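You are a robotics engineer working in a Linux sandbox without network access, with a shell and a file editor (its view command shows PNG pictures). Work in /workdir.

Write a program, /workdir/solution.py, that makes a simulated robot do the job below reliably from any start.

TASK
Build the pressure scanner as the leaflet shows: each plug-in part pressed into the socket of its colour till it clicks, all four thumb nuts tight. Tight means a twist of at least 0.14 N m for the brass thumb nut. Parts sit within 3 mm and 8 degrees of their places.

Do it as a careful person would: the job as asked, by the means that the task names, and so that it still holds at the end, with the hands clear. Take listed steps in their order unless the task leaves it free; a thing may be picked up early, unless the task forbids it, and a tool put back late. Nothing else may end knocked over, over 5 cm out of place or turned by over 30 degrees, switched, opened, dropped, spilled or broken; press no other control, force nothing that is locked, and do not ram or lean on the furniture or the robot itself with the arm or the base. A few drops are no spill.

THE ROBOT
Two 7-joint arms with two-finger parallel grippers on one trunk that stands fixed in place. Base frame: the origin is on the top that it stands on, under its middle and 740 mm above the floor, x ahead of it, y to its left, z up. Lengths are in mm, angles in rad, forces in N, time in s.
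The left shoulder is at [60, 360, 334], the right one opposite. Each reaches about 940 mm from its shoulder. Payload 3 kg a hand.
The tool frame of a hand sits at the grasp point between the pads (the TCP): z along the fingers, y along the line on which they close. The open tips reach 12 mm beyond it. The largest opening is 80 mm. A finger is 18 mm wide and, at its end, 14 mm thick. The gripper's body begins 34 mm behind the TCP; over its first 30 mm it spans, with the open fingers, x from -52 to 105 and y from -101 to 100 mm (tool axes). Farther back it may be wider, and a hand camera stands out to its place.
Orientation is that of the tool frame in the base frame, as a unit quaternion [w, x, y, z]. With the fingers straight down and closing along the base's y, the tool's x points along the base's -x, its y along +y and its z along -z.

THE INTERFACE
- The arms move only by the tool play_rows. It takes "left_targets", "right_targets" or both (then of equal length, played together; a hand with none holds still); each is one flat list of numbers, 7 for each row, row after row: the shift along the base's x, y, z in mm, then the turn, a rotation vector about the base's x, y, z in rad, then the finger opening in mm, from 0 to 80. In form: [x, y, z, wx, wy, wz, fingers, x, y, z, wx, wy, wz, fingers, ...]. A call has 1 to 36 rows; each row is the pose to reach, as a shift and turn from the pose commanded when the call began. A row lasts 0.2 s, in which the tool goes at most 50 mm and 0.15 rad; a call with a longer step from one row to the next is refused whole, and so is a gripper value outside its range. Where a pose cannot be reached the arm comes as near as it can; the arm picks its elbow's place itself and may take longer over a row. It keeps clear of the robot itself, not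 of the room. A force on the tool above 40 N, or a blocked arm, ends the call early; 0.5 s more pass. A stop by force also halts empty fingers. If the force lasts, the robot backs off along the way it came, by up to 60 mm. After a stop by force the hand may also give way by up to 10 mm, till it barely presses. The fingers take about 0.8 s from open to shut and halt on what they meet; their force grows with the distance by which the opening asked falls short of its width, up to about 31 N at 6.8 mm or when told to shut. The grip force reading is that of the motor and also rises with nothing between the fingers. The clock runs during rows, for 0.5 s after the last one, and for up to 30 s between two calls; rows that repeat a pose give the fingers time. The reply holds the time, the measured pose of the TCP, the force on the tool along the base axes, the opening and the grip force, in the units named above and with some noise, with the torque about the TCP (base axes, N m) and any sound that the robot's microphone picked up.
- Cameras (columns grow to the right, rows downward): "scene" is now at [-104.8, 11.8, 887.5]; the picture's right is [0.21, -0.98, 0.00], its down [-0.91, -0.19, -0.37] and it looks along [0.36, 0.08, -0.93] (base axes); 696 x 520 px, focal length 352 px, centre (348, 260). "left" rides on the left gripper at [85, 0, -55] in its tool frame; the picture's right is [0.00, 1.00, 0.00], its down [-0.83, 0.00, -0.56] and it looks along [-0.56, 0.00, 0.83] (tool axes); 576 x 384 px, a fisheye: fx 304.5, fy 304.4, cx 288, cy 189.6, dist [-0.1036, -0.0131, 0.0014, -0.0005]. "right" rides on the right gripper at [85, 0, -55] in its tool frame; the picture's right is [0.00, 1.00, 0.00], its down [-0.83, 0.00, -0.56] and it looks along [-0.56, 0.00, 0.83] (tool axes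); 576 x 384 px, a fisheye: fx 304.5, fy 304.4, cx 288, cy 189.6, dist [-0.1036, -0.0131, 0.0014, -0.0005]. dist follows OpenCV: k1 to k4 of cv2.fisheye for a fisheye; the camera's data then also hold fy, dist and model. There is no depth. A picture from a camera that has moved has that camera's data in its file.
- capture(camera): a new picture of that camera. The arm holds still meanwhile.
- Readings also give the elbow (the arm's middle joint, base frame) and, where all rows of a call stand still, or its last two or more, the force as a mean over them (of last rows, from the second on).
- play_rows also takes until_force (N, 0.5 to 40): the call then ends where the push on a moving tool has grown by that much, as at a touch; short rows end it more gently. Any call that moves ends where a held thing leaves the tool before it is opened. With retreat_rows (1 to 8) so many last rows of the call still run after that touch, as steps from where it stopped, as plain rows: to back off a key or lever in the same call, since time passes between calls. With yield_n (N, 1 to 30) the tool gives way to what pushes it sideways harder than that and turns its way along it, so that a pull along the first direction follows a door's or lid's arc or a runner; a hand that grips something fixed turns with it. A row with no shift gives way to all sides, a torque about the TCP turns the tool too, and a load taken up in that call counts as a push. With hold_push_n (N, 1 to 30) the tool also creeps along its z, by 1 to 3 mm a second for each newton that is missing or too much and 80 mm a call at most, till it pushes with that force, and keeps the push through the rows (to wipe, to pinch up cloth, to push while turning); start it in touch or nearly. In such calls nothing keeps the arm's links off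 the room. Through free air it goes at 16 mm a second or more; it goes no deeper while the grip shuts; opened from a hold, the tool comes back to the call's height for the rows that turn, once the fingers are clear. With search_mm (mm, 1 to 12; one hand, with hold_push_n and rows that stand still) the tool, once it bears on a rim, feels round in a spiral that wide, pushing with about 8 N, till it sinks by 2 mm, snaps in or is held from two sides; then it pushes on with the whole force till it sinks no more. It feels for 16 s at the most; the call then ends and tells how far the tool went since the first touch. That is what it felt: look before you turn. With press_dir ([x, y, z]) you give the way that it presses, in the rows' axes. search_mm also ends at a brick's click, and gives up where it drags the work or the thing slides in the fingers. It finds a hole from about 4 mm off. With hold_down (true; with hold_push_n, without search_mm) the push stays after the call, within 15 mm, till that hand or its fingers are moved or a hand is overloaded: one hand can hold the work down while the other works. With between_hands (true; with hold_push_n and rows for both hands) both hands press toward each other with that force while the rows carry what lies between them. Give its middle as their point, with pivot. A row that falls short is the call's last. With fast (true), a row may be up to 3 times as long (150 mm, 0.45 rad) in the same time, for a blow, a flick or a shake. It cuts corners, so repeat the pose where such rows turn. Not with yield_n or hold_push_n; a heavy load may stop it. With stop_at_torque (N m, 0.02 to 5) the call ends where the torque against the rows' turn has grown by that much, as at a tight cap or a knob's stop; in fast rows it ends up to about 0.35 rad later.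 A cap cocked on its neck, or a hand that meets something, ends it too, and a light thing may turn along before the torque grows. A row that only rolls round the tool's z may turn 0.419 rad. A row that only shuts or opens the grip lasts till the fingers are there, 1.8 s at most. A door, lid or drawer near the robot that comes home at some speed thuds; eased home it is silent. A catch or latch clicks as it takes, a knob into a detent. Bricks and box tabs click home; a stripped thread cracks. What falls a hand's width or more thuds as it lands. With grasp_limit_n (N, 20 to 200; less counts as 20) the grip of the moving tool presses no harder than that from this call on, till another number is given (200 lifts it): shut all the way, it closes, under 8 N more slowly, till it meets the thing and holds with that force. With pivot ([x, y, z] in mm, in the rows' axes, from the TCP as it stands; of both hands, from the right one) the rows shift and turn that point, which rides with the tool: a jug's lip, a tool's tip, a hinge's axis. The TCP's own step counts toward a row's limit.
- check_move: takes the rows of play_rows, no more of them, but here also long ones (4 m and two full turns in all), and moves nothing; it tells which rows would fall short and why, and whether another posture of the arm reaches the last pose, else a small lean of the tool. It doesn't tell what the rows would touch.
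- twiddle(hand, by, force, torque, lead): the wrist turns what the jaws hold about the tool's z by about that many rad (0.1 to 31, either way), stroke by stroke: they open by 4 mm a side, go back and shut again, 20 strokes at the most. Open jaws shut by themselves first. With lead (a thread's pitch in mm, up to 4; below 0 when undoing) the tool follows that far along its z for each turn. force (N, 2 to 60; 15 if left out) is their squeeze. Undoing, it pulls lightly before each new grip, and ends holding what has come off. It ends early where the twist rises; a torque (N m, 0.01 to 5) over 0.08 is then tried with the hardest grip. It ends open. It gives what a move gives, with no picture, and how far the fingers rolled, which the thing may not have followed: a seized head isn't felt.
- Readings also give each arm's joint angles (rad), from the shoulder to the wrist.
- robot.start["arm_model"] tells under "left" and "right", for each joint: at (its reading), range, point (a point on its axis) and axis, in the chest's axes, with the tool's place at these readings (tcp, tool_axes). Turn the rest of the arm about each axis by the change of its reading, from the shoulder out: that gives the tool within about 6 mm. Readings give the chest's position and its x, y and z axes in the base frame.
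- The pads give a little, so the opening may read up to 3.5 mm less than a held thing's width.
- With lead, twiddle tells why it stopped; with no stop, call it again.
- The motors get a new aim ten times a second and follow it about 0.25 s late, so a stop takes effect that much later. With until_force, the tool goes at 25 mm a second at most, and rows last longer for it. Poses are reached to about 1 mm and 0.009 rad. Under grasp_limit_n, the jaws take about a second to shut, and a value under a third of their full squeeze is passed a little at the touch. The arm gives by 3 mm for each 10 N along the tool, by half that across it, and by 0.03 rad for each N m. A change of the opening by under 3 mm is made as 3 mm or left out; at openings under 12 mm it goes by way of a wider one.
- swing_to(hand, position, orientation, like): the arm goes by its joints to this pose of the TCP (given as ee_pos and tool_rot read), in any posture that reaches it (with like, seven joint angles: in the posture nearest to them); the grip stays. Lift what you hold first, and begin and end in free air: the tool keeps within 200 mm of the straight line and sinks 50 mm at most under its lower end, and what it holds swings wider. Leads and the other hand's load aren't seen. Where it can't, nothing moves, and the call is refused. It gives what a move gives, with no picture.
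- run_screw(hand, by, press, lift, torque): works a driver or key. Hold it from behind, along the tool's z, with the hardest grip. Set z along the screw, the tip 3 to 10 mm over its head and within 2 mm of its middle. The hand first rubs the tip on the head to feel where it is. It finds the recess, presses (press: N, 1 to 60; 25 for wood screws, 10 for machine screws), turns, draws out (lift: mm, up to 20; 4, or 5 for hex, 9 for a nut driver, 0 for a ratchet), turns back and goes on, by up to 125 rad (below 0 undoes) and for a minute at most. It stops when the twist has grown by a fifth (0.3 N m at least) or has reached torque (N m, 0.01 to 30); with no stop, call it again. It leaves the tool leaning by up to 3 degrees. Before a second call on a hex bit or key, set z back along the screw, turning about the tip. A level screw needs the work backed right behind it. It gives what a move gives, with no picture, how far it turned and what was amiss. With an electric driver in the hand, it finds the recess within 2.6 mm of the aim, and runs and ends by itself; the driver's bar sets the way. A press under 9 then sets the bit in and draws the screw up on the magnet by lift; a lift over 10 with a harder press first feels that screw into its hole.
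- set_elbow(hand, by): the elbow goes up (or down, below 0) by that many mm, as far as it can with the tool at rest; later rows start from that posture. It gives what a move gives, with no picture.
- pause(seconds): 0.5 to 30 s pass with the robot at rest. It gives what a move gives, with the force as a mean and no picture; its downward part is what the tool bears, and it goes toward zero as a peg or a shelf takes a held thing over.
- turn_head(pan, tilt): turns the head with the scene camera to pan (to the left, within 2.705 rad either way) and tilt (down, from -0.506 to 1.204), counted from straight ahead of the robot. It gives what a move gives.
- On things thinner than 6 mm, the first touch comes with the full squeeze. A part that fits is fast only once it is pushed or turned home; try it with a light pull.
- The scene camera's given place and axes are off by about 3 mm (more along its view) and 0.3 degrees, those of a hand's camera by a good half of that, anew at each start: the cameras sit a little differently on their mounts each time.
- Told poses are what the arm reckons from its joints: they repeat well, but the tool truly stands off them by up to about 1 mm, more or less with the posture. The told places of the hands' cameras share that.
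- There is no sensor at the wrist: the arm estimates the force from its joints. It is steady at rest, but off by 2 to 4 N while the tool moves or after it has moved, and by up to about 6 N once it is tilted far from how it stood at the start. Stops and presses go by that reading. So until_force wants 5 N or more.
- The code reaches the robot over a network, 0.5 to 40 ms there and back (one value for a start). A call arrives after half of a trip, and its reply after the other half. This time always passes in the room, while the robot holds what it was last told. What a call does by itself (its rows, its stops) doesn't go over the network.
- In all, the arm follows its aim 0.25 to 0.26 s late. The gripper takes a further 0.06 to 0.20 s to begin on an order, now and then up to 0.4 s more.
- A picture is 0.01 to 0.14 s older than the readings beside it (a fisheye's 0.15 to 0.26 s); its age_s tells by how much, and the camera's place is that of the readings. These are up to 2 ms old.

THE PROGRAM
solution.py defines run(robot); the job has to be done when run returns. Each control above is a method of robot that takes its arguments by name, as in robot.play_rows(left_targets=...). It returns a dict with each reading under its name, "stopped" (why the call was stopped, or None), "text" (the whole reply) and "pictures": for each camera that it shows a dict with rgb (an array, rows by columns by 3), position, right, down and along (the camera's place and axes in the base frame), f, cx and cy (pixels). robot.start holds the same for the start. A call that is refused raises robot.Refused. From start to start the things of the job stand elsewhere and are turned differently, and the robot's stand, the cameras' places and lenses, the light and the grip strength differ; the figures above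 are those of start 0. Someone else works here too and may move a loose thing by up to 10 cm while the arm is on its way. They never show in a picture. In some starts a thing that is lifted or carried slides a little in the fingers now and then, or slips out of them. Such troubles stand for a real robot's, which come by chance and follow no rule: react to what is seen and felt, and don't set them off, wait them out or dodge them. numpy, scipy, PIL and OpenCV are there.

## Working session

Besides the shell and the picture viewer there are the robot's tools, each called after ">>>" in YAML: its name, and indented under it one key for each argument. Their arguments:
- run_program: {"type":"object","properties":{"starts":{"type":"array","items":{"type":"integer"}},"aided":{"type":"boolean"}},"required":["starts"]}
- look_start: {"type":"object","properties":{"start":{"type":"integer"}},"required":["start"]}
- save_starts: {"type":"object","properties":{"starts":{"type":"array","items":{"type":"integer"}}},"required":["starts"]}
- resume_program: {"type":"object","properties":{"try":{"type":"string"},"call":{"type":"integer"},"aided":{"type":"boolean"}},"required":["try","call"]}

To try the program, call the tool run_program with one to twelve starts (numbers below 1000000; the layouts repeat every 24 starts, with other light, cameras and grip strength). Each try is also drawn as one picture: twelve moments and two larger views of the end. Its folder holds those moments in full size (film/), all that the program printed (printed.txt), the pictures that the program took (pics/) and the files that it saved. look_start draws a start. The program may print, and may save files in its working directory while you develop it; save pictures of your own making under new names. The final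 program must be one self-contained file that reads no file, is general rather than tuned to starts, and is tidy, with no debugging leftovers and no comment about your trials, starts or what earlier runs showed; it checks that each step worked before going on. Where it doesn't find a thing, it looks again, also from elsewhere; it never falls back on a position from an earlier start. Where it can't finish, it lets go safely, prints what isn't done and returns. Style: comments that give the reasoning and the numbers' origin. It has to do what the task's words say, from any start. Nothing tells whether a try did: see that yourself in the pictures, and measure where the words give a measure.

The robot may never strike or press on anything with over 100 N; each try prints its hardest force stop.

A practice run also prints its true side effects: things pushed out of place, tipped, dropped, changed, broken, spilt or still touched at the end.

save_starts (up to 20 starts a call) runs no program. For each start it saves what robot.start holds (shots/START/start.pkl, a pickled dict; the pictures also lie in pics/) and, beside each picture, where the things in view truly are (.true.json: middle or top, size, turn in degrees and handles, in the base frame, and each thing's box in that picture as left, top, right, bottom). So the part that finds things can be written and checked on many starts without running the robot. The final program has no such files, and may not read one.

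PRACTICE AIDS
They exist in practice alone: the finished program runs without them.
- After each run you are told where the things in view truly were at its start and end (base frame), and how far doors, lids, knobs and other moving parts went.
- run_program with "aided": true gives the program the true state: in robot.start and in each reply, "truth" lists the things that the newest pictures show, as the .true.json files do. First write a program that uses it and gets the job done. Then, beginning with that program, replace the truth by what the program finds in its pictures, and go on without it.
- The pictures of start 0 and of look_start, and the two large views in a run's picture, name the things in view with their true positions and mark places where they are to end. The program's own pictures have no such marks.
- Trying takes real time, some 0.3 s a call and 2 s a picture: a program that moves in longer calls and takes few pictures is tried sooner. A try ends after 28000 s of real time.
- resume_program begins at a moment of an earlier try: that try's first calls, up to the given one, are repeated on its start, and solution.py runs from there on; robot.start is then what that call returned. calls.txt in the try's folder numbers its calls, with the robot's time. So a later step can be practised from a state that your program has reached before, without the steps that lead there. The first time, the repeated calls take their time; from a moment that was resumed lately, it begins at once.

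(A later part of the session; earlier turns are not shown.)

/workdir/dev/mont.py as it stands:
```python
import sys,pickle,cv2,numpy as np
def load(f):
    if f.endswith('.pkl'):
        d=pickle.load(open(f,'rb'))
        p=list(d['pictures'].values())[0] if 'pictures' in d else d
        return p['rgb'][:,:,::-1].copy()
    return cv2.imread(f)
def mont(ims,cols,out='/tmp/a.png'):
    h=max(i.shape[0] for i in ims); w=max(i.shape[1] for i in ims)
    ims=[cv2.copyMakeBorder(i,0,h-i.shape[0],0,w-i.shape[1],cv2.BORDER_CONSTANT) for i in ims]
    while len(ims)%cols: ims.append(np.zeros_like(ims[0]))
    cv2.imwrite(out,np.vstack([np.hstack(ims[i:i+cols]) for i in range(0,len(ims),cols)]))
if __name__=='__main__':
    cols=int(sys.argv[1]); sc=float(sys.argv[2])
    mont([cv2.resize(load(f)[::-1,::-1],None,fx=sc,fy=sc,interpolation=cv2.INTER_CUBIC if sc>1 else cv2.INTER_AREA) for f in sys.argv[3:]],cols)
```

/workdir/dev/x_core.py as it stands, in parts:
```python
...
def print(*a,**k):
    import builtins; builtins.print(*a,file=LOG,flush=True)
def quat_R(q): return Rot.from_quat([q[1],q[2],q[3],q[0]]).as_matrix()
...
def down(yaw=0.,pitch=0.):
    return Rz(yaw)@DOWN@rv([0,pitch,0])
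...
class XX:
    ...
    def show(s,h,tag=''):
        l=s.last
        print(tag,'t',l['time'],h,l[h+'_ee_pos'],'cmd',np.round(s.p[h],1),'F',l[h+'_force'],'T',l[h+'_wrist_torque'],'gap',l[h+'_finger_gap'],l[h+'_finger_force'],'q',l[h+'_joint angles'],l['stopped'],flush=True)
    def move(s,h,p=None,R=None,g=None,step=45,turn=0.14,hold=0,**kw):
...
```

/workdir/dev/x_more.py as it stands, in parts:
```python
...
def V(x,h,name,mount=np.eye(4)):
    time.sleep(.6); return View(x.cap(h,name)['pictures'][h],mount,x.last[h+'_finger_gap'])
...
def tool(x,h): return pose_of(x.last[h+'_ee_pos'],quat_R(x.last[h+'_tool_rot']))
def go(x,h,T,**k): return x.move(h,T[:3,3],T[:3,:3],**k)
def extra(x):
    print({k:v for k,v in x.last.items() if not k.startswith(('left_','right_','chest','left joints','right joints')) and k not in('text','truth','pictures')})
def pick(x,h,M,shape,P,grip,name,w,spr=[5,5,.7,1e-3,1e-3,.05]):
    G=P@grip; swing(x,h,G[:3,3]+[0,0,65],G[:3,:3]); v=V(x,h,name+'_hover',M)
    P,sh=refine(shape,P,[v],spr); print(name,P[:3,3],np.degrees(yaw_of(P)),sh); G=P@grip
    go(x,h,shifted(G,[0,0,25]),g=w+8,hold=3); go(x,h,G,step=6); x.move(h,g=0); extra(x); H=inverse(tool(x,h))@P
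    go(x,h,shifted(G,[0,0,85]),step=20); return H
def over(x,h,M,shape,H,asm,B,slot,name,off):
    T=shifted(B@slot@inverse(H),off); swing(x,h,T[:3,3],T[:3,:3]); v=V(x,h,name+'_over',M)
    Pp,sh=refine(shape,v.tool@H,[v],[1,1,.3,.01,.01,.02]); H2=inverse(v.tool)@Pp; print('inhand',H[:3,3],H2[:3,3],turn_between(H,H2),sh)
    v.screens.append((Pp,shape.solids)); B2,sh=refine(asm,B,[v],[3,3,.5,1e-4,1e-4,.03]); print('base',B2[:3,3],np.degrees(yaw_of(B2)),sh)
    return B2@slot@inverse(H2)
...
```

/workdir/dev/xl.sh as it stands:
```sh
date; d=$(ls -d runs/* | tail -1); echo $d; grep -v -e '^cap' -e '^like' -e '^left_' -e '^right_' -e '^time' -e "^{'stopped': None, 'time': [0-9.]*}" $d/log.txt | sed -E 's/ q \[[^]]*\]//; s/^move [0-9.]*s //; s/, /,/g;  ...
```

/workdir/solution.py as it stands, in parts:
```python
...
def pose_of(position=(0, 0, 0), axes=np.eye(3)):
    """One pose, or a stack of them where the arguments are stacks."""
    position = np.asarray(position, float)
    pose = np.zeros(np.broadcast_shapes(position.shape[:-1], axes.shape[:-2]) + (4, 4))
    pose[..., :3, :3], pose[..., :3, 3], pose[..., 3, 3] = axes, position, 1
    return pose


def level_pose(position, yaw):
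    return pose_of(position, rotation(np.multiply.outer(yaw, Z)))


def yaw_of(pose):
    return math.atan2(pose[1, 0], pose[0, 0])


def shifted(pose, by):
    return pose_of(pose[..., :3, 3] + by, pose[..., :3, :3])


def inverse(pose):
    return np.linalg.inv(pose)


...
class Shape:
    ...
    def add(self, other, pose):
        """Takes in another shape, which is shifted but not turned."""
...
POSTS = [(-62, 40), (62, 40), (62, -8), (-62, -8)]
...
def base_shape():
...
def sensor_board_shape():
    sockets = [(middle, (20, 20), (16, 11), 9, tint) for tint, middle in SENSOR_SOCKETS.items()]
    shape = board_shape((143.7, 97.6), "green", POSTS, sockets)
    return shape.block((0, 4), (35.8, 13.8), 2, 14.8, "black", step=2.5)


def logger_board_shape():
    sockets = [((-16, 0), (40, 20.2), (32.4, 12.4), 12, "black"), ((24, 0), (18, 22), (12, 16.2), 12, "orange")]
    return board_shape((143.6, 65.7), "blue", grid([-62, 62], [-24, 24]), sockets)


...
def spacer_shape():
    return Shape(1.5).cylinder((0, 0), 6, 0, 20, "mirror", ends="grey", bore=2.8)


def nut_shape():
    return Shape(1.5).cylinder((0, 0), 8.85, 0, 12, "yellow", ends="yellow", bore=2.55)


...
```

```bash
cd /workdir && sh dev/xl.sh | sed -E 's/the force on the tool changed by as much as was asked; the commanded pose now lies on the row.s line,as far along as the tool got/TOUCH/g'
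```

```text
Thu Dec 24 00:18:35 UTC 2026
runs/011_start19
t 45.0 [291.1,33.0,35.8] cmd [291.4  33.7  36.1] F [-1.6,0.1,-0.4] T [-0.11,-0.23,-0.13] gap 18.4 0.0
t 46.1 [291.2,33.1,56.1] cmd [291.4  33.7  56.1] F [-0.1,0.3,-2.3] T [-0.05,-0.05,-0.16] gap 18.4 0.1
t 47.5 [290.8,33.1,126.1] cmd [291.4  33.7 126.1] F [0.6,-0.8,-1.6] T [0.04,-0.02,-0.14] gap 80.0 0.1
swing 2.7s t 52.3 [447.4,0.8,84.7] cmd [447.    1.   84.5] F [-0.8,0.4,-0.2] T [0.06,0.1,-0.02] gap 80.0 0.1
yellow [446.93    1.125  -0.045] 106.87803512280233 0.6289702420801526
t 54.2 [446.9,0.8,44.2] cmd [446.9   1.1  44.5] F [0.3,0.3,0.9] T [-0.13,0.05,-0.09] gap 25.6 0.1
t 55.8 [447.0,0.6,19.1] cmd [446.9   1.1  19.5] F [-0.9,-1.2,0.1] T [0.06,-0.16,-0.14] gap 25.6 0.2
t 56.9 [447.0,0.7,19.2] cmd [446.9   1.1  19.5] F [0.4,-0.4,-0.2] T [-0.03,0.0,-0.09] gap 17.2 37.0
t 58.4 [446.8,1.0,104.8] cmd [446.9   1.1 104.5] F [-0.4,-0.3,-2.2] T [0.09,0.08,-0.17] gap 17.2 37.3
swing 2.7s t 60.1 [255.1,50.4,93.1] cmd [255.7  50.6  93.2] F [0.0,-0.4,-1.4] T [0.02,0.14,-0.15] gap 17.2 36.7
inhand [-0.381  0.007 19.246] [ 0.048 -0.451 19.41 ] [ 0.001 -0.003 -0.006] 0.47644184292303815
base [286.719  34.581   0.732] -91.17239962249461 0.633307234865042
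t 62.0 [255.0,51.2,63.8] cmd [254.6  51.3  63.1] F [0.0,-1.5,-0.3] T [0.19,0.03,-0.22] gap 17.2 37.0
t 63.1 [254.5,51.1,52.1] cmd [254.6  51.3  52.1] F [1.8,-1.1,1.0] T [0.11,0.3,-0.16] gap 17.2 37.1
t 65.5 [254.9,51.5,47.6] cmd [254.6  51.3  40.1] F [3.0,-1.8,-1.1] T [0.19,0.17,-0.09] gap 17.2 36.9 stopped in row 6 (right hand): TOUCH
{'stopped': "stopped in row 6 (right hand): TOUCH",'time': 65.5,'stopped in row 6 (right hand)': "TOUCH"}
seat [254.564  51.307  43.141]
t 66.7 [255.2,51.5,47.1] cmd [254.9  51.5  46.1] F [4.3,-1.9,1.0] T [0.08,0.17,-0.09] gap 17.2 36.5
t 67.8 [255.7,51.3,46.6] cmd [254.9  51.5  44.6] F [3.0,-2.4,3.7] T [0.05,0.05,-0.1] gap 17.2 36.6
t 68.9 [255.9,50.9,44.6] cmd [254.9  51.5  43.1] F [3.1,-1.9,4.0] T [-0.07,0.09,-0.08] gap 17.2 37.4
t 70.0 [255.9,50.9,44.4] cmd [254.9  51.5  41.6] F [1.9,-4.5,7.3] T [-0.15,0.06,-0.06] gap 17.2 37.0
t 71.2 [255.9,50.8,43.3] cmd [255.9  50.9  42.9] F [1.0,-4.6,10.5] T [-0.35,-0.03,-0.06] gap 17.2 36.8
{'stopped': None,'time': 71.2,'heard': 'snap'}
t 72.3 [255.9,50.8,43.2] cmd [255.9  50.9  41.4] F [0.6,-5.8,13.8] T [-0.34,-0.01,-0.06] gap 17.2 36.7
t 73.4 [255.9,50.8,43.2] cmd [255.9  50.9  39.9] F [0.1,-6.7,16.5] T [-0.38,0.02,-0.06] gap 17.2 36.8
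t 74.5 [255.9,50.8,43.2] cmd [255.9  50.8  41.7] F [-0.6,-5.8,21.0] T [-0.38,0.04,-0.07] gap 17.2 37.1
t 77.1 [255.7,50.7,43.5] cmd [255.9  50.8  41.7] F [-0.1,-1.7,-0.4] T [0.07,0.12,-0.07] gap 23.1 0.0
t 78.2 [254.8,51.1,55.7] cmd [255.9  50.8  61.7] F [-0.2,-0.9,-2.2] T [0.08,0.01,-0.15] gap 23.1 0.0
t 79.1 [254.3,51.3,125.7] cmd [254.8  51.1 125.7] F [0.0,-1.8,-1.9] T [0.11,0.04,-0.11] gap 80.0 0.0
swing 1.2s t 81.2 [163.2,93.3,83.9] cmd [164.   93.   84.5] F [2.2,-1.9,-2.3] T [0.18,0.24,-0.17] gap 80.0 0.2
blue [163.95   93.291   0.028] 136.05464086403774 0.5402566659184326
t 83.2 [164.2,93.5,44.4] cmd [164.   93.3  44.5] F [-0.2,-2.4,-1.9] T [0.27,-0.06,-0.1] gap 26.2 0.1
t 84.7 [164.1,93.5,19.4] cmd [164.   93.3  19.5] F [1.5,-1.3,-0.2] T [0.15,0.18,-0.11] gap 26.2 0.0
t 85.8 [164.1,93.5,19.4] cmd [164.   93.3  19.5] F [1.6,-1.2,-0.3] T [0.14,0.19,-0.11] gap 17.2 37.0
t 87.3 [163.8,93.2,104.9] cmd [164.   93.3 104.5] F [0.0,-0.1,-3.1] T [-0.02,-0.05,-0.19] gap 17.1 37.0
swing 1.3s t 88.8 [255.8,18.9,93.0] cmd [255.4  19.1  93.3] F [-0.8,-0.3,-1.8] T [-0.03,0.0,-0.14] gap 17.1 36.9
inhand [-0.028  0.197 19.372] [ 1.239  0.163 19.659] [-0.003 -0.011  0.011] 0.5001558052044487
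base [286.672  35.078   0.691] -91.24787661316395 0.5847553491138787
t 90.7 [256.5,22.8,63.3] cmd [256.5  22.8  63.3] F [1.3,-0.8,-0.5] T [0.21,0.18,-0.15] gap 17.1 36.9
t 91.8 [256.7,22.8,52.9] cmd [256.5  22.8  52.3] F [0.2,-2.5,0.5] T [0.34,0.0,-0.1] gap 17.1 37.3
t 93.9 [256.7,22.9,49.3] cmd [256.5  22.8  40.3] F [-0.4,-0.3,0.8] T [0.13,-0.02,-0.06] gap 17.1 37.1 stopped in row 5 (right hand): TOUCH
{'stopped': "stopped in row 5 (right hand): TOUCH",'time': 93.9,'stopped in row 5 (right hand)': "TOUCH"}
seat [256.523  22.799  43.329]
t 98.2 [255.1,20.1,44.1] cmd [256.7  22.9  49.3] F [1.0,-1.4,0.4] T [0.08,0.11,-0.03] gap 17.1 37.2 stopped in row 11 (right hand): it sank and bears again,or is held from two sides; the commanded pose is now the measured one
{'stopped': 'stopped in row 11 (right hand): it sank and bears again,or is held from two sides; the commanded pose is now the measured one','time': 98.2,'the tool went since the first touch': [-1.7,-3.1,-5.3],'heard': 'snap','stopped in row 11 (right hand)': 'it sank and bears again,or is held from two sides; the commanded pose is now the measured one'}
right joints allow a turn about the tool's z of: [3.316,-4.014]
the tool went since the first touch: [-1.7,-3.1,-5.3]
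chest position: [-0.1,-0.2,334.0]
chest axes: [[1.0,0.0,0.0],[0.0,1.0,0.0],[0.0,0.0,1.0]]
heard: snap
stopped in row 11 (right hand): it sank and bears again,or is held from two sides; the commanded pose is now the measured one
t 99.7 [255.1,20.0,44.0] cmd [255.1  20.1  44.1] F [0.5,-0.7,-0.9] T [0.08,0.11,-0.03] gap 23.1 0.1
t 100.9 [255.1,20.1,63.8] cmd [255.1  20.1  64.1] F [1.7,0.0,-0.3] T [-0.06,0.35,-0.07] gap 23.1 0.1
t 102.3 [255.1,20.0,133.6] cmd [255.1  20.1 134.1] F [-0.3,-1.2,-1.3] T [0.01,0.07,-0.21] gap 80.0 0.1
swing 1.1s t 103.9 [190.0,36.1,82.9] cmd [190.  36.  83.] F [2.0,-1.9,0.2] T [0.2,0.19,-0.13] gap 80.0 0.1
sp0 [190.082  36.024   0.093] -0.0005628927693639545 0.6348441304405115
t 105.9 [190.3,35.5,43.3] cmd [190.1  36.   43.1] F [1.1,-1.3,0.1] T [0.05,0.2,-0.21] gap 20.6 0.1
t 107.4 [190.4,36.1,18.5] cmd [190.1  36.   18.1] F [-0.5,-1.4,-0.6] T [0.19,-0.07,-0.08] gap 20.6 0.1
t 108.4 [190.4,36.1,18.1] cmd [190.1  36.   18.1] F [-0.4,-2.2,-1.8] T [0.23,-0.04,-0.11] gap 10.7 37.4
t 109.9 [190.4,35.9,103.2] cmd [190.1  36.  103.1] F [-0.9,-1.3,-1.2] T [0.07,0.04,-0.07] gap 10.7 37.2
swing 2.6s t 111.4 [329.3,95.6,100.8] cmd [329.1  95.5 100.9] F [-1.8,-1.0,-2.6] T [-0.03,-0.26,-0.08] gap 10.7 36.9
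inhand [ 0.127  0.318 18.006] [ 0.128 -0.023 17.914] [0.    0.002 0.   ] 0.6899342056410857
base [286.508  34.921   0.839] -91.32341022510734 0.6013662090060655
t 113.2 [327.6,96.4,78.7] cmd [327.9  96.   78.8] F [0.4,-1.8,-0.6] T [0.12,-0.01,-0.07] gap 10.7 36.5
t 115.5 [327.4,96.2,72.5] cmd [327.9  96.   37.8] F [0.6,-1.1,1.2] T [0.09,-0.07,-0.08] gap 10.7 37.7 stopped in row 5 (right hand): TOUCH
{'stopped': "stopped in row 5 (right hand): TOUCH",'time': 115.5,'stopped in row 5 (right hand)': "TOUCH"}
seat [327.913  96.02   40.754]
t 121.0 [329.8,96.1,40.3] cmd [327.4  96.2  72.5] F [0.7,-1.1,1.3] T [0.16,0.07,-0.14] gap 10.7 36.8 stopped in row 11 (right hand): it sank and bears again,or is held from two sides; the commanded pose is now the measured one
{'stopped': 'stopped in row 11 (right hand): it sank and bears again,or is held from two sides; the commanded pose is now the measured one','time': 121.0,'the tool went since the first touch': [1.9,-0.6,-31.9],'stopped in row 11 (right hand)': 'it sank and bears again,or is held from two sides; the commanded pose is now the measured one'}
right joints allow a turn about the tool's z of: [3.316,-3.84]
the tool went since the first touch: [1.9,-0.6,-31.9]
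chest position: [-0.1,-0.2,334.0]
chest axes: [[1.0,0.0,0.0],[0.0,1.0,0.0],[0.0,0.0,1.0]]
stopped in row 11 (right hand): it sank and bears again,or is held from two sides; the commanded pose is now the measured one
t 122.5 [329.8,96.1,40.2] cmd [329.8  96.1  40.3] F [0.8,-0.9,0.0] T [0.15,0.07,-0.13] gap 20.6 0.1
t 123.7 [329.6,95.7,75.1] cmd [329.8  96.1  75.3] F [-0.7,-0.9,-2.6] T [0.17,-0.04,-0.19] gap 20.6 0.1
t 125.1 [329.5,95.6,130.2] cmd [329.8  96.1 130.3] F [0.2,-1.9,-1.9] T [0.11,0.12,-0.13] gap 79.6 0.1
swing 1.0s t 126.9 [414.3,-57.1,83.0] cmd [414. -57.  83.] F [0.1,-0.5,-2.3] T [-0.02,0.12,-0.12] gap 79.6 0.2
sp1 [413.685 -56.907   0.133] -0.0003661450201297397 0.6190167573426949
t 128.9 [413.3,-57.2,42.8] cmd [413.7 -56.9  43.1] F [0.1,-1.1,-0.9] T [0.09,0.18,-0.23] gap 19.6 0.0
t 130.4 [413.6,-56.9,18.2] cmd [413.7 -56.9  18.1] F [0.4,-1.0,0.8] T [0.0,0.18,-0.1] gap 19.6 0.0
t 131.3 [413.5,-56.9,18.1] cmd [413.7 -56.9  18.1] F [0.3,-1.1,0.7] T [-0.01,0.17,-0.11] gap 10.7 36.8
t 132.9 [413.4,-57.0,103.2] cmd [413.7 -56.9 103.1] F [-0.7,-1.7,-2.4] T [0.22,-0.11,-0.12] gap 10.7 37.0
swing 1.9s t 133.9 [325.2,-28.0,100.5] cmd [325.9 -28.5 100.9] F [0.6,-1.3,-1.5] T [0.16,0.03,-0.2] gap 10.7 36.9
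inhand [-0.019 -0.21  17.967] [ 0.56  -0.025 18.09 ] [-0.    -0.002 -0.   ] 0.7149265125797442
base [287.117  34.685   0.999] -91.23205071563586 0.5708397520831492
t 135.7 [326.0,-27.8,79.3] cmd [325.8 -27.5  79.1] F [-0.7,-0.5,-0.1] T [0.07,-0.08,-0.07] gap 10.7 37.2
t 137.9 [325.6,-27.5,73.1] cmd [325.8 -27.5  38.1] F [-0.7,-1.9,-1.0] T [0.21,-0.12,-0.11] gap 10.7 37.0 stopped in row 5 (right hand): TOUCH
{'stopped': "stopped in row 5 (right hand): TOUCH",'time': 137.9,'stopped in row 5 (right hand)': "TOUCH"}
seat [325.79  -27.533  41.086]
t 143.6 [327.1,-28.6,41.1] cmd [325.6 -27.5  73.1] F [0.5,-1.3,0.7] T [0.21,0.11,-0.1] gap 10.7 36.8 stopped in row 11 (right hand): it sank and bears again,or is held from two sides; the commanded pose is now the measured one
{'stopped': 'stopped in row 11 (right hand): it sank and bears again,or is held from two sides; the commanded pose is now the measured one','time': 143.6,'the tool went since the first touch': [1.3,-1.3,-31.9],'stopped in row 11 (right hand)': 'it sank and bears again,or is held from two sides; the commanded pose is now the measured one'}
right joints allow a turn about the tool's z of: [3.491,-3.84]
the tool went since the first touch: [1.3,-1.3,-31.9]
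chest position: [-0.1,-0.2,334.0]
chest axes: [[1.0,0.0,0.0],[0.0,1.0,0.0],[0.0,0.0,1.0]]
stopped in row 11 (right hand): it sank and bears again,or is held from two sides; the commanded pose is now the measured one
t 145.1 [327.1,-28.6,41.0] cmd [327.1 -28.6  41.1] F [0.4,-1.3,0.8] T [0.21,0.09,-0.11] gap 20.6 0.0
t 146.4 [326.8,-29.1,75.9] cmd [327.1 -28.6  76.1] F [0.6,-0.3,-0.5] T [0.16,0.08,-0.2] gap 20.6 0.1
t 147.8 [327.3,-29.1,130.5] cmd [327.1 -28.6 131.1] F [0.9,-0.4,-1.3] T [0.15,0.13,-0.09] gap 79.6 0.0
swing 1.0s t 149.6 [436.3,-115.1,82.8] cmd [ 436. -115.   83.] F [0.0,0.0,-1.4] T [0.04,0.02,-0.14] gap 79.6 0.1
sp2 [ 436.009 -115.081    0.046] -5.213314342876081e-06 0.6255806971203262
t 151.6 [435.4,-115.5,42.9] cmd [ 436.  -115.1   43. ] F [0.6,0.2,0.4] T [-0.04,0.07,-0.2] gap 20.4 0.0
t 153.1 [436.3,-114.7,18.6] cmd [ 436.  -115.1   18. ] F [-2.7,-0.8,3.0] T [0.14,-0.39,-0.05] gap 20.4 0.1
t 154.2 [436.3,-114.6,18.4] cmd [ 436.  -115.1   18. ] F [-2.3,-1.2,3.2] T [0.21,-0.37,-0.05] gap 10.9 37.0
t 155.8 [435.9,-115.6,103.1] cmd [ 436.  -115.1  103. ] F [0.0,-0.4,-2.1] T [0.0,0.0,-0.2] gap 10.9 36.7
swing 1.5s t 157.1 [277.9,-26.9,101.3] cmd [278.4 -27.  101.3] F [1.2,-0.9,-1.2] T [0.21,0.21,-0.04] gap 10.9 37.5
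inhand [ 0.429  0.447 18.353] [ 1.422  0.091 18.47 ] [ 0.001  0.    -0.   ] 0.719346205670626
base [287.294  34.746   1.232] -91.46782696569133 0.5241669530272807
t 159.0 [279.0,-24.6,79.3] cmd [278.7 -24.6  79.7] F [-0.1,-1.3,-0.7] T [0.13,-0.05,-0.12] gap 10.9 37.2
t 161.3 [279.0,-24.3,73.5] cmd [278.7 -24.6  38.7] F [-1.3,-0.1,-0.9] T [-0.05,-0.14,-0.1] gap 10.9 37.2 stopped in row 5 (right hand): TOUCH
{'stopped': "stopped in row 5 (right hand): TOUCH",'time': 161.3,'stopped in row 5 (right hand)': "TOUCH"}
seat [278.692 -24.56   41.698]
t 166.8 [278.9,-27.2,42.5] cmd [279.  -24.3  73.5] F [1.0,0.0,-0.1] T [0.04,0.17,-0.16] gap 10.9 37.0 stopped in row 11 (right hand): it sank and bears again,or is held from two sides; the commanded pose is now the measured one
{'stopped': 'stopped in row 11 (right hand): it sank and bears again,or is held from two sides; the commanded pose is now the measured one','time': 166.8,'the tool went since the first touch': [-0.2,-3.0,-31.0],'stopped in row 11 (right hand)': 'it sank and bears again,or is held from two sides; the commanded pose is now the measured one'}
right joints allow a turn about the tool's z of: [3.491,-4.014]
the tool went since the first touch: [-0.2,-3.0,-31.0]
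chest position: [-0.1,-0.2,334.0]
chest axes: [[1.0,0.0,0.0],[0.0,1.0,0.0],[0.0,0.0,1.0]]
stopped in row 11 (right hand): it sank and bears again,or is held from two sides; the commanded pose is now the measured one
t 168.9 [278.8,-27.2,42.5] cmd [278.9 -27.2  42.5] F [1.1,-0.3,-0.3] T [0.03,0.13,-0.17] gap 19.9 0.1
t 170.0 [279.1,-27.7,76.8] cmd [278.9 -27.2  77.5] F [-0.1,-0.2,-1.4] T [-0.06,-0.04,-0.23] gap 19.9 0.2
t 171.4 [279.0,-26.8,132.2] cmd [278.9 -27.2 132.5] F [-0.3,0.6,-0.8] T [-0.08,0.04,-0.16] gap 79.6 0.1
swing 2.8s t 175.6 [171.4,-180.3,82.7] cmd [ 172. -180.   83.] F [-0.8,-0.2,-1.2] T [0.03,-0.13,-0.09] gap 79.6 0.1
sp3 [ 171.878 -180.232   -0.07 ] 0.0024047640359006178 0.6526571405240265
t 177.9 [172.3,-180.1,42.6] cmd [ 171.9 -180.2   42.9] F [-1.9,-1.2,-1.8] T [0.18,-0.2,-0.23] gap 19.6 0.2
t 179.6 [172.4,-179.2,18.1] cmd [ 171.9 -180.2   17.9] F [-1.1,0.2,0.0] T [-0.05,-0.16,-0.09] gap 19.6 0.1
t 181.3 [172.4,-179.3,18.1] cmd [ 171.9 -180.2   17.9] F [-1.0,0.1,0.1] T [-0.05,-0.15,-0.09] gap 11.1 36.9
t 183.6 [171.8,-180.2,103.1] cmd [ 171.9 -180.2  102.9] F [-0.8,1.3,-1.1] T [-0.2,-0.12,-0.17] gap 11.1 37.0
```

```bash
cd /workdir && tail -3 runs/011_start19/calls.txt && cat > /tmp/e.py <<'E'
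_swing=swing
def swing(x,h,p,R):
    try: _swing(x,h,p,R)
    except x.r.Refused as e:
        print('REFUSED',e); x.move(h,p,R,hold=1)
def run(robot):
    x=XX(robot); h='right'; x.g[h]=0
    B,M=pickle.load(open('/workdir/runs/010_start19/BM.pkl','rb'))
    asm=base_shape().add(sensor_board_shape(),pose_of([0,0,20]))
    spr=[.6,.6,.5,1e-3,1e-3,.01]
    s=spacer_shape(); name='sp3'
    H=inverse(pose_of([0,0,18],down(np.pi/2)))@level_pose([0,0,0],-np.pi/2)
    T=over(x,h,M,s,H,asm,B,pose_of([*POSTS[3],22]),name,[0,0,60])
    go(x,h,shifted(T,[0,0,36]),step=8)
    x.move(h,hold=10,hold_push_n=8,search_mm=4); extra(x); print('seat',T[:3,3])
    x.move(h,g=20); x.move(h,x.p[h]+[0,0,55],step=15)
    for p in POSTS: asm.add(s,pose_of([*p,22]))
    lb=logger_board_shape(); x.move(h,g=80)
    H=pick(x,h,M,lb,level_pose([372,203,14],np.radians(79)),pose_of([-5,0,15.5],down(np.pi)),'logger',20,[2,2,1,.02,.02,.02])
    slot=pose_of([0,16,42])
    T=over(x,h,M,lb,H,asm,B,slot,'logger',-80*B[:3,1]+[0,0,60])
    go(x,h,shifted(T,[0,0,50])); go(x,h,shifted(T,[0,0,17]),step=8); V(x,h,'logger_close',M)
    x.move(h,hold=10,hold_push_n=8,search_mm=4); extra(x); print('seat',T[:3,3])
    V(x,h,'logger_in',M)
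    x.move(h,g=26); x.move(h,x.p[h]+[0,0,20],step=8); x.move(h,x.p[h]+[0,0,70],g=80); V(x,h,'logger_done',M)
    asm.add(lb,slot)
    s=nut_shape(); name='nut0'
    H=pick(x,h,M,s,level_pose([394,5,0],0),pose_of([0,0,14.5],down(0)),name,18,spr)
    H=H@level_pose([0,0,0],-np.pi/2)
    T=over(x,h,M,s,H,asm,B,pose_of([*POSTS[0],44]),name,[0,0,50])
    go(x,h,shifted(T,[0,0,14]),step=8); V(x,h,name+'_close',M)
    x.move(h,hold=10,hold_push_n=8,search_mm=3); extra(x); print('seat',T[:3,3])
    V(x,h,name+'_in',M)
    for k in range(3):
        t=time.time(); x.last=robot.twiddle(hand=h,by=31,force=15,torque=.2,lead=.8); x.show(h,'twiddle %.0f'%(time.time()-t)); extra(x)
        V(x,h,name+'_tw%d'%k,M)
E
cat src/*.py dev/x_core.py dev/x_more.py /tmp/e.py > solution.py
```

```text
132 179.6 s play_rows
133 181.3 s play_rows
134 183.6 s play_rows
```

>>> resume_program:
  try: "011_start19"
  call: 104
  aided: true

```text
start 19: the program ran to its end; ended at 377 s after 42 calls; force stops 0; side effects: none; picture: runs/012_start19/film.png
truly, at the start (base frame, mm): scanner base middle [288.0, 34.0, 28.0], turned -91.0 degrees; sensor board middle [255.0, 213.0, 22.0], turned 96.0 degrees; logger board middle [372.0, 203.0, 20.0], turned 79.0 degrees; steel spacer middle [414.0, -57.0, 10.0], turned -115.0 degrees; steel spacer middle [190.0, 36.0, 10.0], turned -154.0 degrees; steel spacer middle [436.0, -115.0, 10.0], turned -54.0 degrees; steel spacer middle [172.0, -180.0, 10.0], turned 8.0 degrees; red pressure sensor middle [354.0, -295.0, 12.0], turned -139.0 degrees; yellow pressure sensor middle [447.0, 1.0, 12.0], turned 107.0 degrees; blue pressure sensor middle [164.0, 93.0, 12.0], turned 136.0 degrees; white pressure sensor middle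 [66.0, -97.0, 12.0], turned 133.0 degrees; controller module middle [378.0, -387.0, 8.0], turned 78.0 degrees; terminal block middle [421.0, -340.0, 10.0], turned -177.0 degrees; brass thumb nut middle [100.0, 150.0, 6.0], turned 92.0 degrees; brass thumb nut middle [349.0, 315.0, 6.0], turned 72.0 degrees; brass thumb nut middle [477.0, -275.0, 6.0], turned 87.0 degrees
truly, at the end (base frame, mm): scanner base middle [287.0, 31.0, 28.0], turned -90.0 degrees; sensor board middle [286.0, 32.0, 29.0], turned -90.0 degrees; logger board middle [303.0, 31.0, 49.0], turned -91.0 degrees; steel spacer middle [279.0, 93.0, 33.0], turned -112.0 degrees; steel spacer middle [327.0, 93.0, 33.0], turned -156.0 degrees; steel spacer middle [436.0, -115.0, 10.0], turned -54.0 degrees; yellow pressure sensor middle [254.0, 48.0, 37.0], turned 89.0 degrees; blue pressure sensor middle [254.0, 16.0, 37.0], turned 90.0 degrees; white pressure sensor middle [66.0, -97.0, 12.0], turned 133.0 degrees; terminal block middle [421.0, -340.0, 10.0], turned -177.0 degrees; brass thumb nut middle [100.0, 150.0, 6.0], turned 92.0 degrees; brass thumb nut middle [349.0, 315.0, 6.0], turned 72.0 degrees; brass thumb nut middle [477.0, -275.0, 6.0], turned 87.0 degrees; brass thumb nut middle [327.0, 93.0, 51.0], turned -85.0 degrees; leaflet middle [607.0, -7.0, 133.0], turned -95.0 degrees; tail fin middle [285.0, 663.0, 40.0], turned -90.0 degrees
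```

```bash
cd /workdir && sh dev/xl.sh | sed -E 's/the force on the tool changed by as much as was asked; the commanded pose now lies on the row.s line,as far along as the tool got/TOUCH/g'
```

```text
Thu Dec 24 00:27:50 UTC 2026
runs/012_start19
swing 1.6s t 137.7 [280.4,96.8,101.2] cmd [280.8  96.5 100.9] F [-0.5,-3.0,-1.8] T [0.31,-0.16,-0.18] gap 10.7 36.9
inhand [ 0.  0. 18.] [ 0.517  0.113 18.127] [-0.001 -0.004  0.   ] 0.8085933957846775
base [286.643  34.622   1.179] -91.34582917092088 0.3949792672657408
t 139.5 [280.1,97.5,77.1] cmd [280.2  97.4  77.3] F [0.7,-1.7,0.8] T [0.08,0.02,-0.17] gap 10.7 36.9
t 160.0 [279.0,93.1,42.2] cmd [280.2  97.4  77.3] F [2.3,-3.0,5.0] T [0.08,-0.03,-0.17] gap 10.7 37.0
{'stopped': None,'time': 160.0,'the tool went since the first touch': [-1.9,-3.8,-0.1]}
seat [280.211  97.372  41.304]
t 161.4 [278.8,93.1,42.2] cmd [279.   93.1  42.2] F [0.3,-0.8,-0.3] T [0.1,-0.09,-0.2] gap 20.6 0.0
t 162.7 [277.9,93.0,94.7] cmd [279.   93.1  97.2] F [-0.5,-0.6,-2.3] T [0.18,-0.14,-0.26] gap 20.6 0.1
t 164.0 [278.0,93.1,94.6] cmd [279.   93.1  97.2] F [-0.6,-0.6,-2.2] T [0.17,-0.14,-0.25] gap 79.6 0.0
swing 2.9s t 168.7 [371.4,198.4,94.8] cmd [371.  198.1  94.5] F [-1.8,-1.2,-2.1] T [0.12,-0.26,-0.04] gap 79.6 0.0
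logger [372.39  203.115  13.795] 79.29376342833534 0.7431425177551211
t 170.7 [371.1,198.3,54.3] cmd [371.4 198.2  54.3] F [-0.3,-2.8,0.0] T [0.29,-0.14,-0.11] gap 27.8 0.0
t 172.2 [371.7,197.8,29.1] cmd [371.4 198.2  29.3] F [1.3,0.7,0.2] T [-0.02,0.13,-0.09] gap 27.8 0.1
t 173.3 [371.8,197.8,29.2] cmd [371.4 198.2  29.3] F [1.4,0.7,0.4] T [-0.02,0.12,-0.09] gap 19.3 36.5
t 174.9 [371.6,197.8,114.0] cmd [371.4 198.2 114.3] F [0.8,-1.0,-1.9] T [0.07,0.13,-0.16] gap 19.3 37.7
swing 4.5s t 179.6 [223.4,41.4,118.1] cmd [223.2  41.1 118.3] F [-0.6,1.3,-1.1] T [-0.19,-0.08,-0.11] gap 19.3 37.5
inhand [ 5.331 -0.424 15.405] [ 5.071  0.068 15.762] [0.003 0.003 0.002] 0.6854017793826959
base [286.9    34.555   0.541] -91.38593623079943 0.26456618946142535
t 181.3 [304.0,38.9,108.2] cmd [303.1  39.2 108.3] F [-0.6,-0.4,-0.2] T [0.01,-0.06,-0.08] gap 19.3 36.9
t 182.8 [303.9,39.6,75.3] cmd [303.1  39.2  75.3] F [-0.5,-0.9,0.1] T [0.06,-0.04,-0.08] gap 19.3 37.2
t 198.3 [302.8,35.0,53.0] cmd [303.1  39.2  75.3] F [-0.4,0.0,1.2] T [0.04,-0.11,0.07] gap 19.3 36.6 stopped in row 11 (right hand): it sank and bears again,or is held from two sides; the commanded pose is now the measured one
{'stopped': 'stopped in row 11 (right hand): it sank and bears again,or is held from two sides; the commanded pose is now the measured one','time': 198.3,'the tool went since the first touch': [-0.9,-4.8,-17.2],'stopped in row 11 (right hand)': 'it sank and bears again,or is held from two sides; the commanded pose is now the measured one'}
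seat [303.111  39.207  58.311]
t 200.3 [302.7,35.0,52.9] cmd [302.8  35.   53. ] F [-0.6,-0.2,0.3] T [0.09,-0.12,0.06] gap 26.2 0.0
t 201.4 [302.3,34.4,73.1] cmd [302.8  35.   73. ] F [-0.9,-2.4,-2.4] T [0.32,-0.09,-0.08] gap 26.2 0.1
t 202.9 [302.7,35.0,142.8] cmd [302.8  35.  143. ] F [-0.3,-0.6,-1.1] T [0.07,0.13,-0.1] gap 80.0 0.0
swing 2.3s t 206.4 [393.9,5.3,79.2] cmd [394.    5.   79.5] F [0.1,-0.2,0.4] T [-0.09,0.02,-0.11] gap 80.0 0.0
nut0 [393.738   5.054  -0.097] 0.0004709616963744353 0.7108471584788303
t 208.3 [393.8,5.3,39.3] cmd [393.7   5.1  39.4] F [-0.4,-1.3,-0.7] T [0.13,-0.11,-0.12] gap 25.8 0.0
t 209.9 [393.8,5.4,14.8] cmd [393.7   5.1  14.4] F [0.1,-1.7,0.3] T [0.27,-0.14,-0.1] gap 25.8 0.0
t 210.8 [393.8,5.4,14.8] cmd [393.7   5.1  14.4] F [-0.2,-1.4,0.6] T [0.26,-0.18,-0.11] gap 16.6 36.5
t 212.3 [393.2,4.9,99.4] cmd [393.7   5.1  99.4] F [0.3,-0.7,-2.0] T [0.13,0.02,-0.11] gap 16.6 37.1
swing 1.5s t 213.4 [328.6,96.3,109.9] cmd [328.9  95.8 109.8] F [0.9,-0.4,-1.1] T [0.04,0.07,-0.06] gap 16.6 37.1
inhand [ 0.123 -0.346 14.897] [-0.446  0.084 14.823] [-0.001  0.001  0.   ] 0.6767158447480485
base [287.332  33.671   1.228] -91.19538258330647 0.20930117570158557
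t 215.6 [327.9,94.9,74.0] cmd [328.1  94.8  74. ] F [-1.2,-0.8,0.7] T [0.0,-0.06,-0.03] gap 16.6 37.1
t 221.2 [325.4,93.3,64.1] cmd [328.1  94.8  74. ] F [1.0,-1.4,1.2] T [0.11,0.13,-0.02] gap 16.5 37.1 stopped in row 11 (right hand): it sank and bears again,or is held from two sides; the commanded pose is now the measured one
{'stopped': 'stopped in row 11 (right hand): it sank and bears again,or is held from two sides; the commanded pose is now the measured one','time': 221.2,'the tool went since the first touch': [-3.0,-1.7,-5.3],'stopped in row 11 (right hand)': 'it sank and bears again,or is held from two sides; the commanded pose is now the measured one'}
seat [328.097  94.76   60.048]
twiddle 81 t 281.2 [326.8,92.9,62.8] cmd [325.4  93.3  64.1] F [-0.1,-0.4,-0.7] T [0.08,0.07,-0.21] gap 27.3 0.1
{'stopped': None,'time': 281.2,'fingers rolled': 17.104,'strokes': 6}
twiddle 94 t 351.9 [327.4,92.5,61.2] cmd [325.4  93.3  64.1] F [-0.1,0.0,-1.8] T [-0.07,0.03,-0.23] gap 26.2 0.0
{'stopped': None,'time': 351.9,'fingers rolled': 18.85,'strokes': 7}
twiddle 33 t 376.6 [327.6,92.6,60.3] cmd [325.4  93.3  64.1] F [-0.7,-1.2,-1.5] T [0.09,-0.05,-0.15] gap 26.2 0.1 the twist at the wrist rose to the torque asked for
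{'stopped': 'the twist at the wrist rose to the torque asked for','time': 376.6,'fingers rolled': 1.78,'strokes': 3}
```

```bash
cd /workdir/runs/012_start19 && tail -12 calls.txt && python3 ../../dev/mont.py 3 0.9 logger_over.pkl logger_in.pkl logger_done.pkl nut0_over.pkl nut0_in.pkl nut0_tw2.pkl
```

```text
135 213.4 s swing_to
136 214.0 s capture
137 215.6 s play_rows
138 216.2 s capture
139 221.2 s play_rows
140 221.8 s capture
141 281.2 s twiddle
142 281.9 s capture
143 351.9 s twiddle
144 352.5 s capture
145 376.6 s twiddle
146 377.2 s capture
```

View /tmp/a.png

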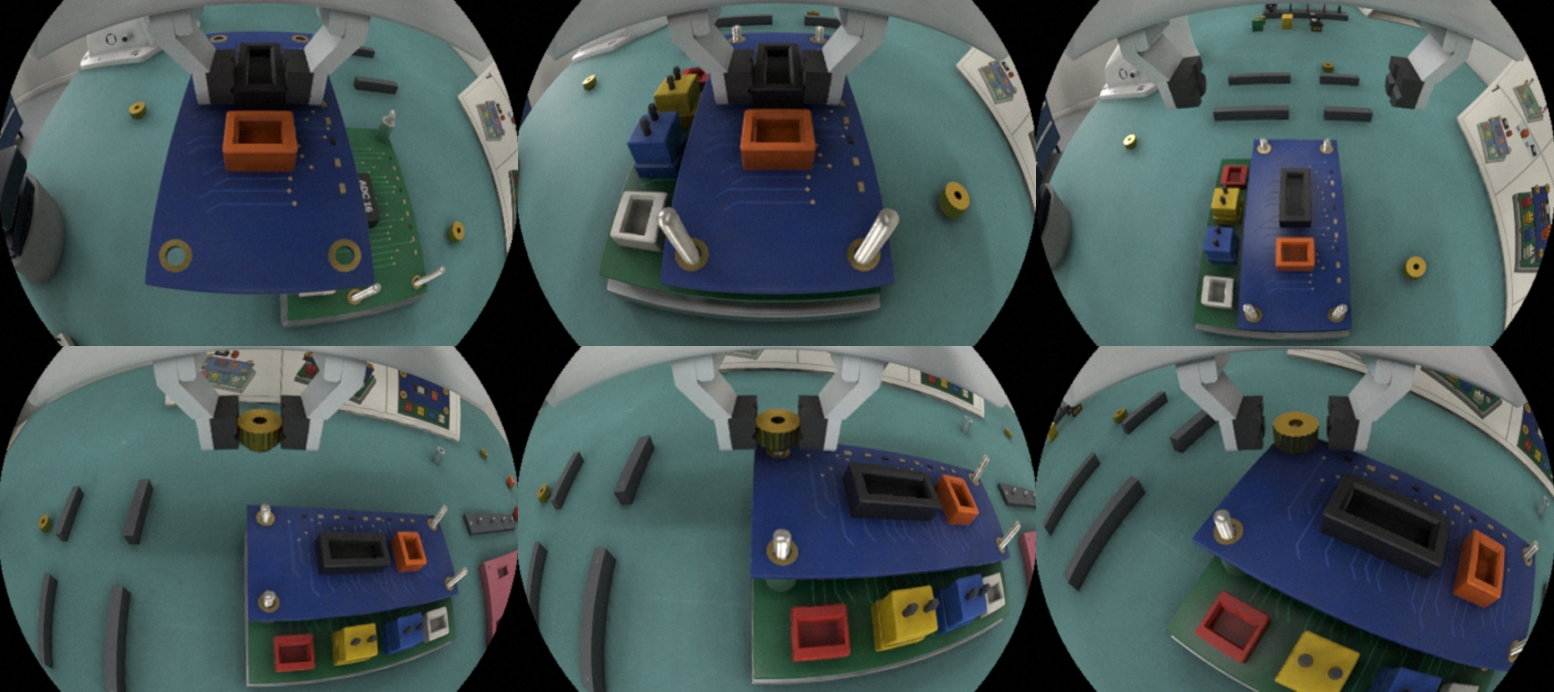

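```bash
cd /workdir && cat > /tmp/e.py <<'E'
_swing=swing
def swing(x,h,p,R):
    try: _swing(x,h,p,R)
    except x.r.Refused as e:
        print('REFUSED',e); x.move(h,p,R,hold=1)
def lower(x,h,T,rim):
    go(x,h,shifted(T,[0,0,-3]),step=3,until_force=6); print('seat',T[:3,3])
    if x.last[h+'_ee_pos'][2]>T[2,3]+rim:
        x.move(h,hold=3,hold_push_n=8,search_mm=4); extra(x)
def roll(x,h,a,g,dz=0,per=.41,hold=0,**kw):
    n=math.ceil(abs(a)/per); rows=[]
    for i in list(range(1,n+1))+[n]*hold: rows+=[0,0,dz*i/n,*Rot.from_rotvec([0,0,-a*i/n]).as_rotvec(),g]
    t=time.time(); x.last=x.r.play_rows(**{h+'_targets':[float(v) for v in rows]},**kw); x.g[h]=g
    x.p[h]=np.array(x.last[h+'_ee_pos']); x.R[h]=quat_R(x.last[h+'_tool_rot'])
    x.show(h,'roll %.2f (%.1fs) q7=%.3f yaw %.3f'%(a,time.time()-t,x.last[h+'_joint angles'][6],yaw_of(tool(x,h)))); extra(x)
def run(robot):
    x=XX(robot); h='right'; x.g[h]=0
    B,M=pickle.load(open('/workdir/runs/010_start19/BM.pkl','rb'))
    asm=base_shape().add(sensor_board_shape(),pose_of([0,0,20]))
    spr=[.6,.6,.5,1e-3,1e-3,.01]
    s=spacer_shape(); name='sp3'
    H=inverse(pose_of([0,0,18],down(np.pi/2)))@level_pose([0,0,0],-np.pi/2)
    T=over(x,h,M,s,H,asm,B,pose_of([*POSTS[3],22]),name,[0,0,60])
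    go(x,h,shifted(T,[0,0,36]),step=8); lower(x,h,T,10)
    x.move(h,g=20); x.move(h,x.p[h]+[0,0,55],step=15)
    for p in POSTS: asm.add(s,pose_of([*p,22]))
    lb=logger_board_shape(); x.move(h,g=80)
    H=pick(x,h,M,lb,level_pose([372,203,14],np.radians(79)),pose_of([-5,0,15.5],down(np.pi)),'logger',20,[2,2,1,.02,.02,.02])
    slot=pose_of([0,16,42])
    T=over(x,h,M,lb,H,asm,B,slot,'logger',-80*B[:3,1]+[0,0,60])
    go(x,h,shifted(T,[0,0,50])); go(x,h,shifted(T,[0,0,17]),step=8); lower(x,h,T,4)
    V(x,h,'logger_in',M)
    x.move(h,g=26); x.move(h,x.p[h]+[0,0,20],step=8); x.move(h,x.p[h]+[0,0,70],g=80); V(x,h,'logger_done',M)
    asm.add(lb,slot)
    s=nut_shape(); name='nut0'
    H=pick(x,h,M,s,level_pose([394,5,0],0),pose_of([0,0,18],down(0)),name,18,spr)
    H=H@level_pose([0,0,0],-np.pi/2)
    T=over(x,h,M,s,H,asm,B,pose_of([*POSTS[0],44]),name,[0,0,50])
    go(x,h,shifted(T,[0,0,14]),step=8); lower(x,h,T,6)
    V(x,h,name+'_in',M)
    lo,hi=robot.start['arm_model'][h]['range'][6]; print(lo,hi)
    q7=lambda:x.last[h+'_joint angles'][6]
    for k in range(9):
        roll(x,h,hi-.25-q7(),0,hold_push_n=5,stop_at_torque=.2)
        if x.last['stopped']: break
        roll(x,h,1e-4,23); roll(x,h,lo+.25-q7(),23); roll(x,h,1e-4,0)
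    V(x,h,name+'_tight',M)
    for k in range(6): roll(x,h,.05,0,per=.025,hold=2)
    V(x,h,name+'_tight2',M)
    roll(x,h,1e-4,23)
E
cat src/*.py dev/x_core.py dev/x_more.py /tmp/e.py > solution.py; cat > dev/xl.sh <<'E'
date; d=$(ls -d runs/* | tail -1); echo $d; grep -v -e '^cap' -e '^like' -e '^left_' -e '^right_' -e '^time' -e "^{'stopped': None, 'time': [0-9.]*}" $d/log.txt | sed -E 's/ q \[[^]]*\]//; s/^move [0-9.]*s //; s/, /,/g; s/ (right|left) / /; s/ None$//; s/the force on the tool changed by as much as was asked; the commanded pose now lies on the row.s line,as far along as the tool got/TOUCH/g' | cut -c1-300
E
```

```text
(no output)
```

>>> resume_program:
  try: "011_start19"
  call: 134
  aided: true

```text
start 19: the program crashed; ended at 187 s after 5 calls; force stops 0; side effects: sc spacer3 is still touched; picture: runs/013_start19/film.png
truly, at the start (base frame, mm): scanner base middle [288.0, 34.0, 28.0], turned -91.0 degrees; sensor board middle [255.0, 213.0, 22.0], turned 96.0 degrees; logger board middle [372.0, 203.0, 20.0], turned 79.0 degrees; steel spacer middle [414.0, -57.0, 10.0], turned -115.0 degrees; steel spacer middle [190.0, 36.0, 10.0], turned -154.0 degrees; steel spacer middle [436.0, -115.0, 10.0], turned -54.0 degrees; steel spacer middle [172.0, -180.0, 10.0], turned 8.0 degrees; red pressure sensor middle [354.0, -295.0, 12.0], turned -139.0 degrees; yellow pressure sensor middle [447.0, 1.0, 12.0], turned 107.0 degrees; blue pressure sensor middle [164.0, 93.0, 12.0], turned 136.0 degrees; white pressure sensor middle [66.0, -97.0, 12.0], turned 133.0 degrees; controller module middle [378.0, -387.0, 8.0], turned 78.0 degrees; terminal block middle [421.0, -340.0, 10.0], turned -177.0 degrees; brass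 thumb nut middle [100.0, 150.0, 6.0], turned 92.0 degrees; brass thumb nut middle [349.0, 315.0, 6.0], turned 72.0 degrees; brass thumb nut middle [477.0, -275.0, 6.0], turned 87.0 degrees
truly, at the end (base frame, mm): scanner base middle [288.0, 34.0, 28.0], turned -91.0 degrees; sensor board middle [287.0, 35.0, 29.0], turned -91.0 degrees; logger board middle [372.0, 203.0, 20.0], turned 79.0 degrees; steel spacer middle [327.0, -28.0, 33.0], turned -115.0 degrees; steel spacer middle [329.0, 96.0, 33.0], turned -156.0 degrees; steel spacer middle [279.0, -28.0, 33.0], turned -59.0 degrees; steel spacer middle [244.0, 3.0, 87.0], turned 8.0 degrees; yellow pressure sensor middle [255.0, 52.0, 37.0], turned 88.0 degrees; blue pressure sensor middle [255.0, 20.0, 37.0], turned 89.0 degrees; white pressure sensor middle [66.0, -97.0, 12.0], turned 133.0 degrees; brass thumb nut middle [100.0, 150.0, 6.0], turned 92.0 degrees; brass thumb nut middle [349.0, 315.0, 6.0], turned 72.0 degrees; brass thumb nut middle [394.0, 5.0, 6.0], turned -56.0 degrees; leaflet middle [610.0, -6.0, 133.0], turned -95.0 degrees; tail fin middle [285.0, 663.0, 40.0], turned -90.0 degrees; fan pod middle [235.0, 665.0, 32.0], turned -90.0 degrees
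Traceback (most recent call last):
  File "solution.py", line 687, in run
    go(x,h,shifted(T,[0,0,36]),step=8); lower(x,h,T,10)
                                        ~~~~~^^^^^^^^^^
  File "solution.py", line 670, in lower
    go(x,h,shifted(T,[0,0,-3]),step=3,until_force=6); print('seat',T[:3,3])
    ~~^^^^^^^^^^^^^^^^^^^^^^^^^^^^^^^^^^^^^^^^^^^^^^
  File "solution.py", line 644, in go
    def go(x,h,T,**k): return x.move(h,T[:3,3],T[:3,:3],**k)
                              ~~~~~~^^^^^^^^^^^^^^^^^^^^^^^^
  File "solution.py", line 607, in move
    s.last=s.r.play_rows(**{h+'_targets':[float(x) for x in rows]},**kw)
           ~~~~~~~~~~~~~^^^^^^^^^^^^^^^^^^^^^^^^^^^^^^^^^^^^^^^^^^^^^^^^
Refused: targets must be a list of 7 to 252 entries
```

```bash
cd /workdir && sh dev/xl.sh | sed -E 's/ cmd \[[^]]*\]//'
```

```text
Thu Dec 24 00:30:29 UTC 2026
runs/013_start19
REFUSED it found no way there; nothing moved
t 185.5 [239.3,-8.5,101.3] F [0.5,-1.1,-1.5] T [0.18,-0.05,-0.11] gap 11.1 36.3
inhand [ 0.  0. 18.] [ 1.787  0.044 18.221] [ 0.    -0.004 -0.   ] 0.6831324920815836
base [286.996  35.018   0.472] -91.16181724120538 0.429929444822881
t 187.3 [244.2,4.2,95.4] F [-1.1,-1.0,-0.5] T [0.09,-0.16,-0.09] gap 11.1 36.9
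```

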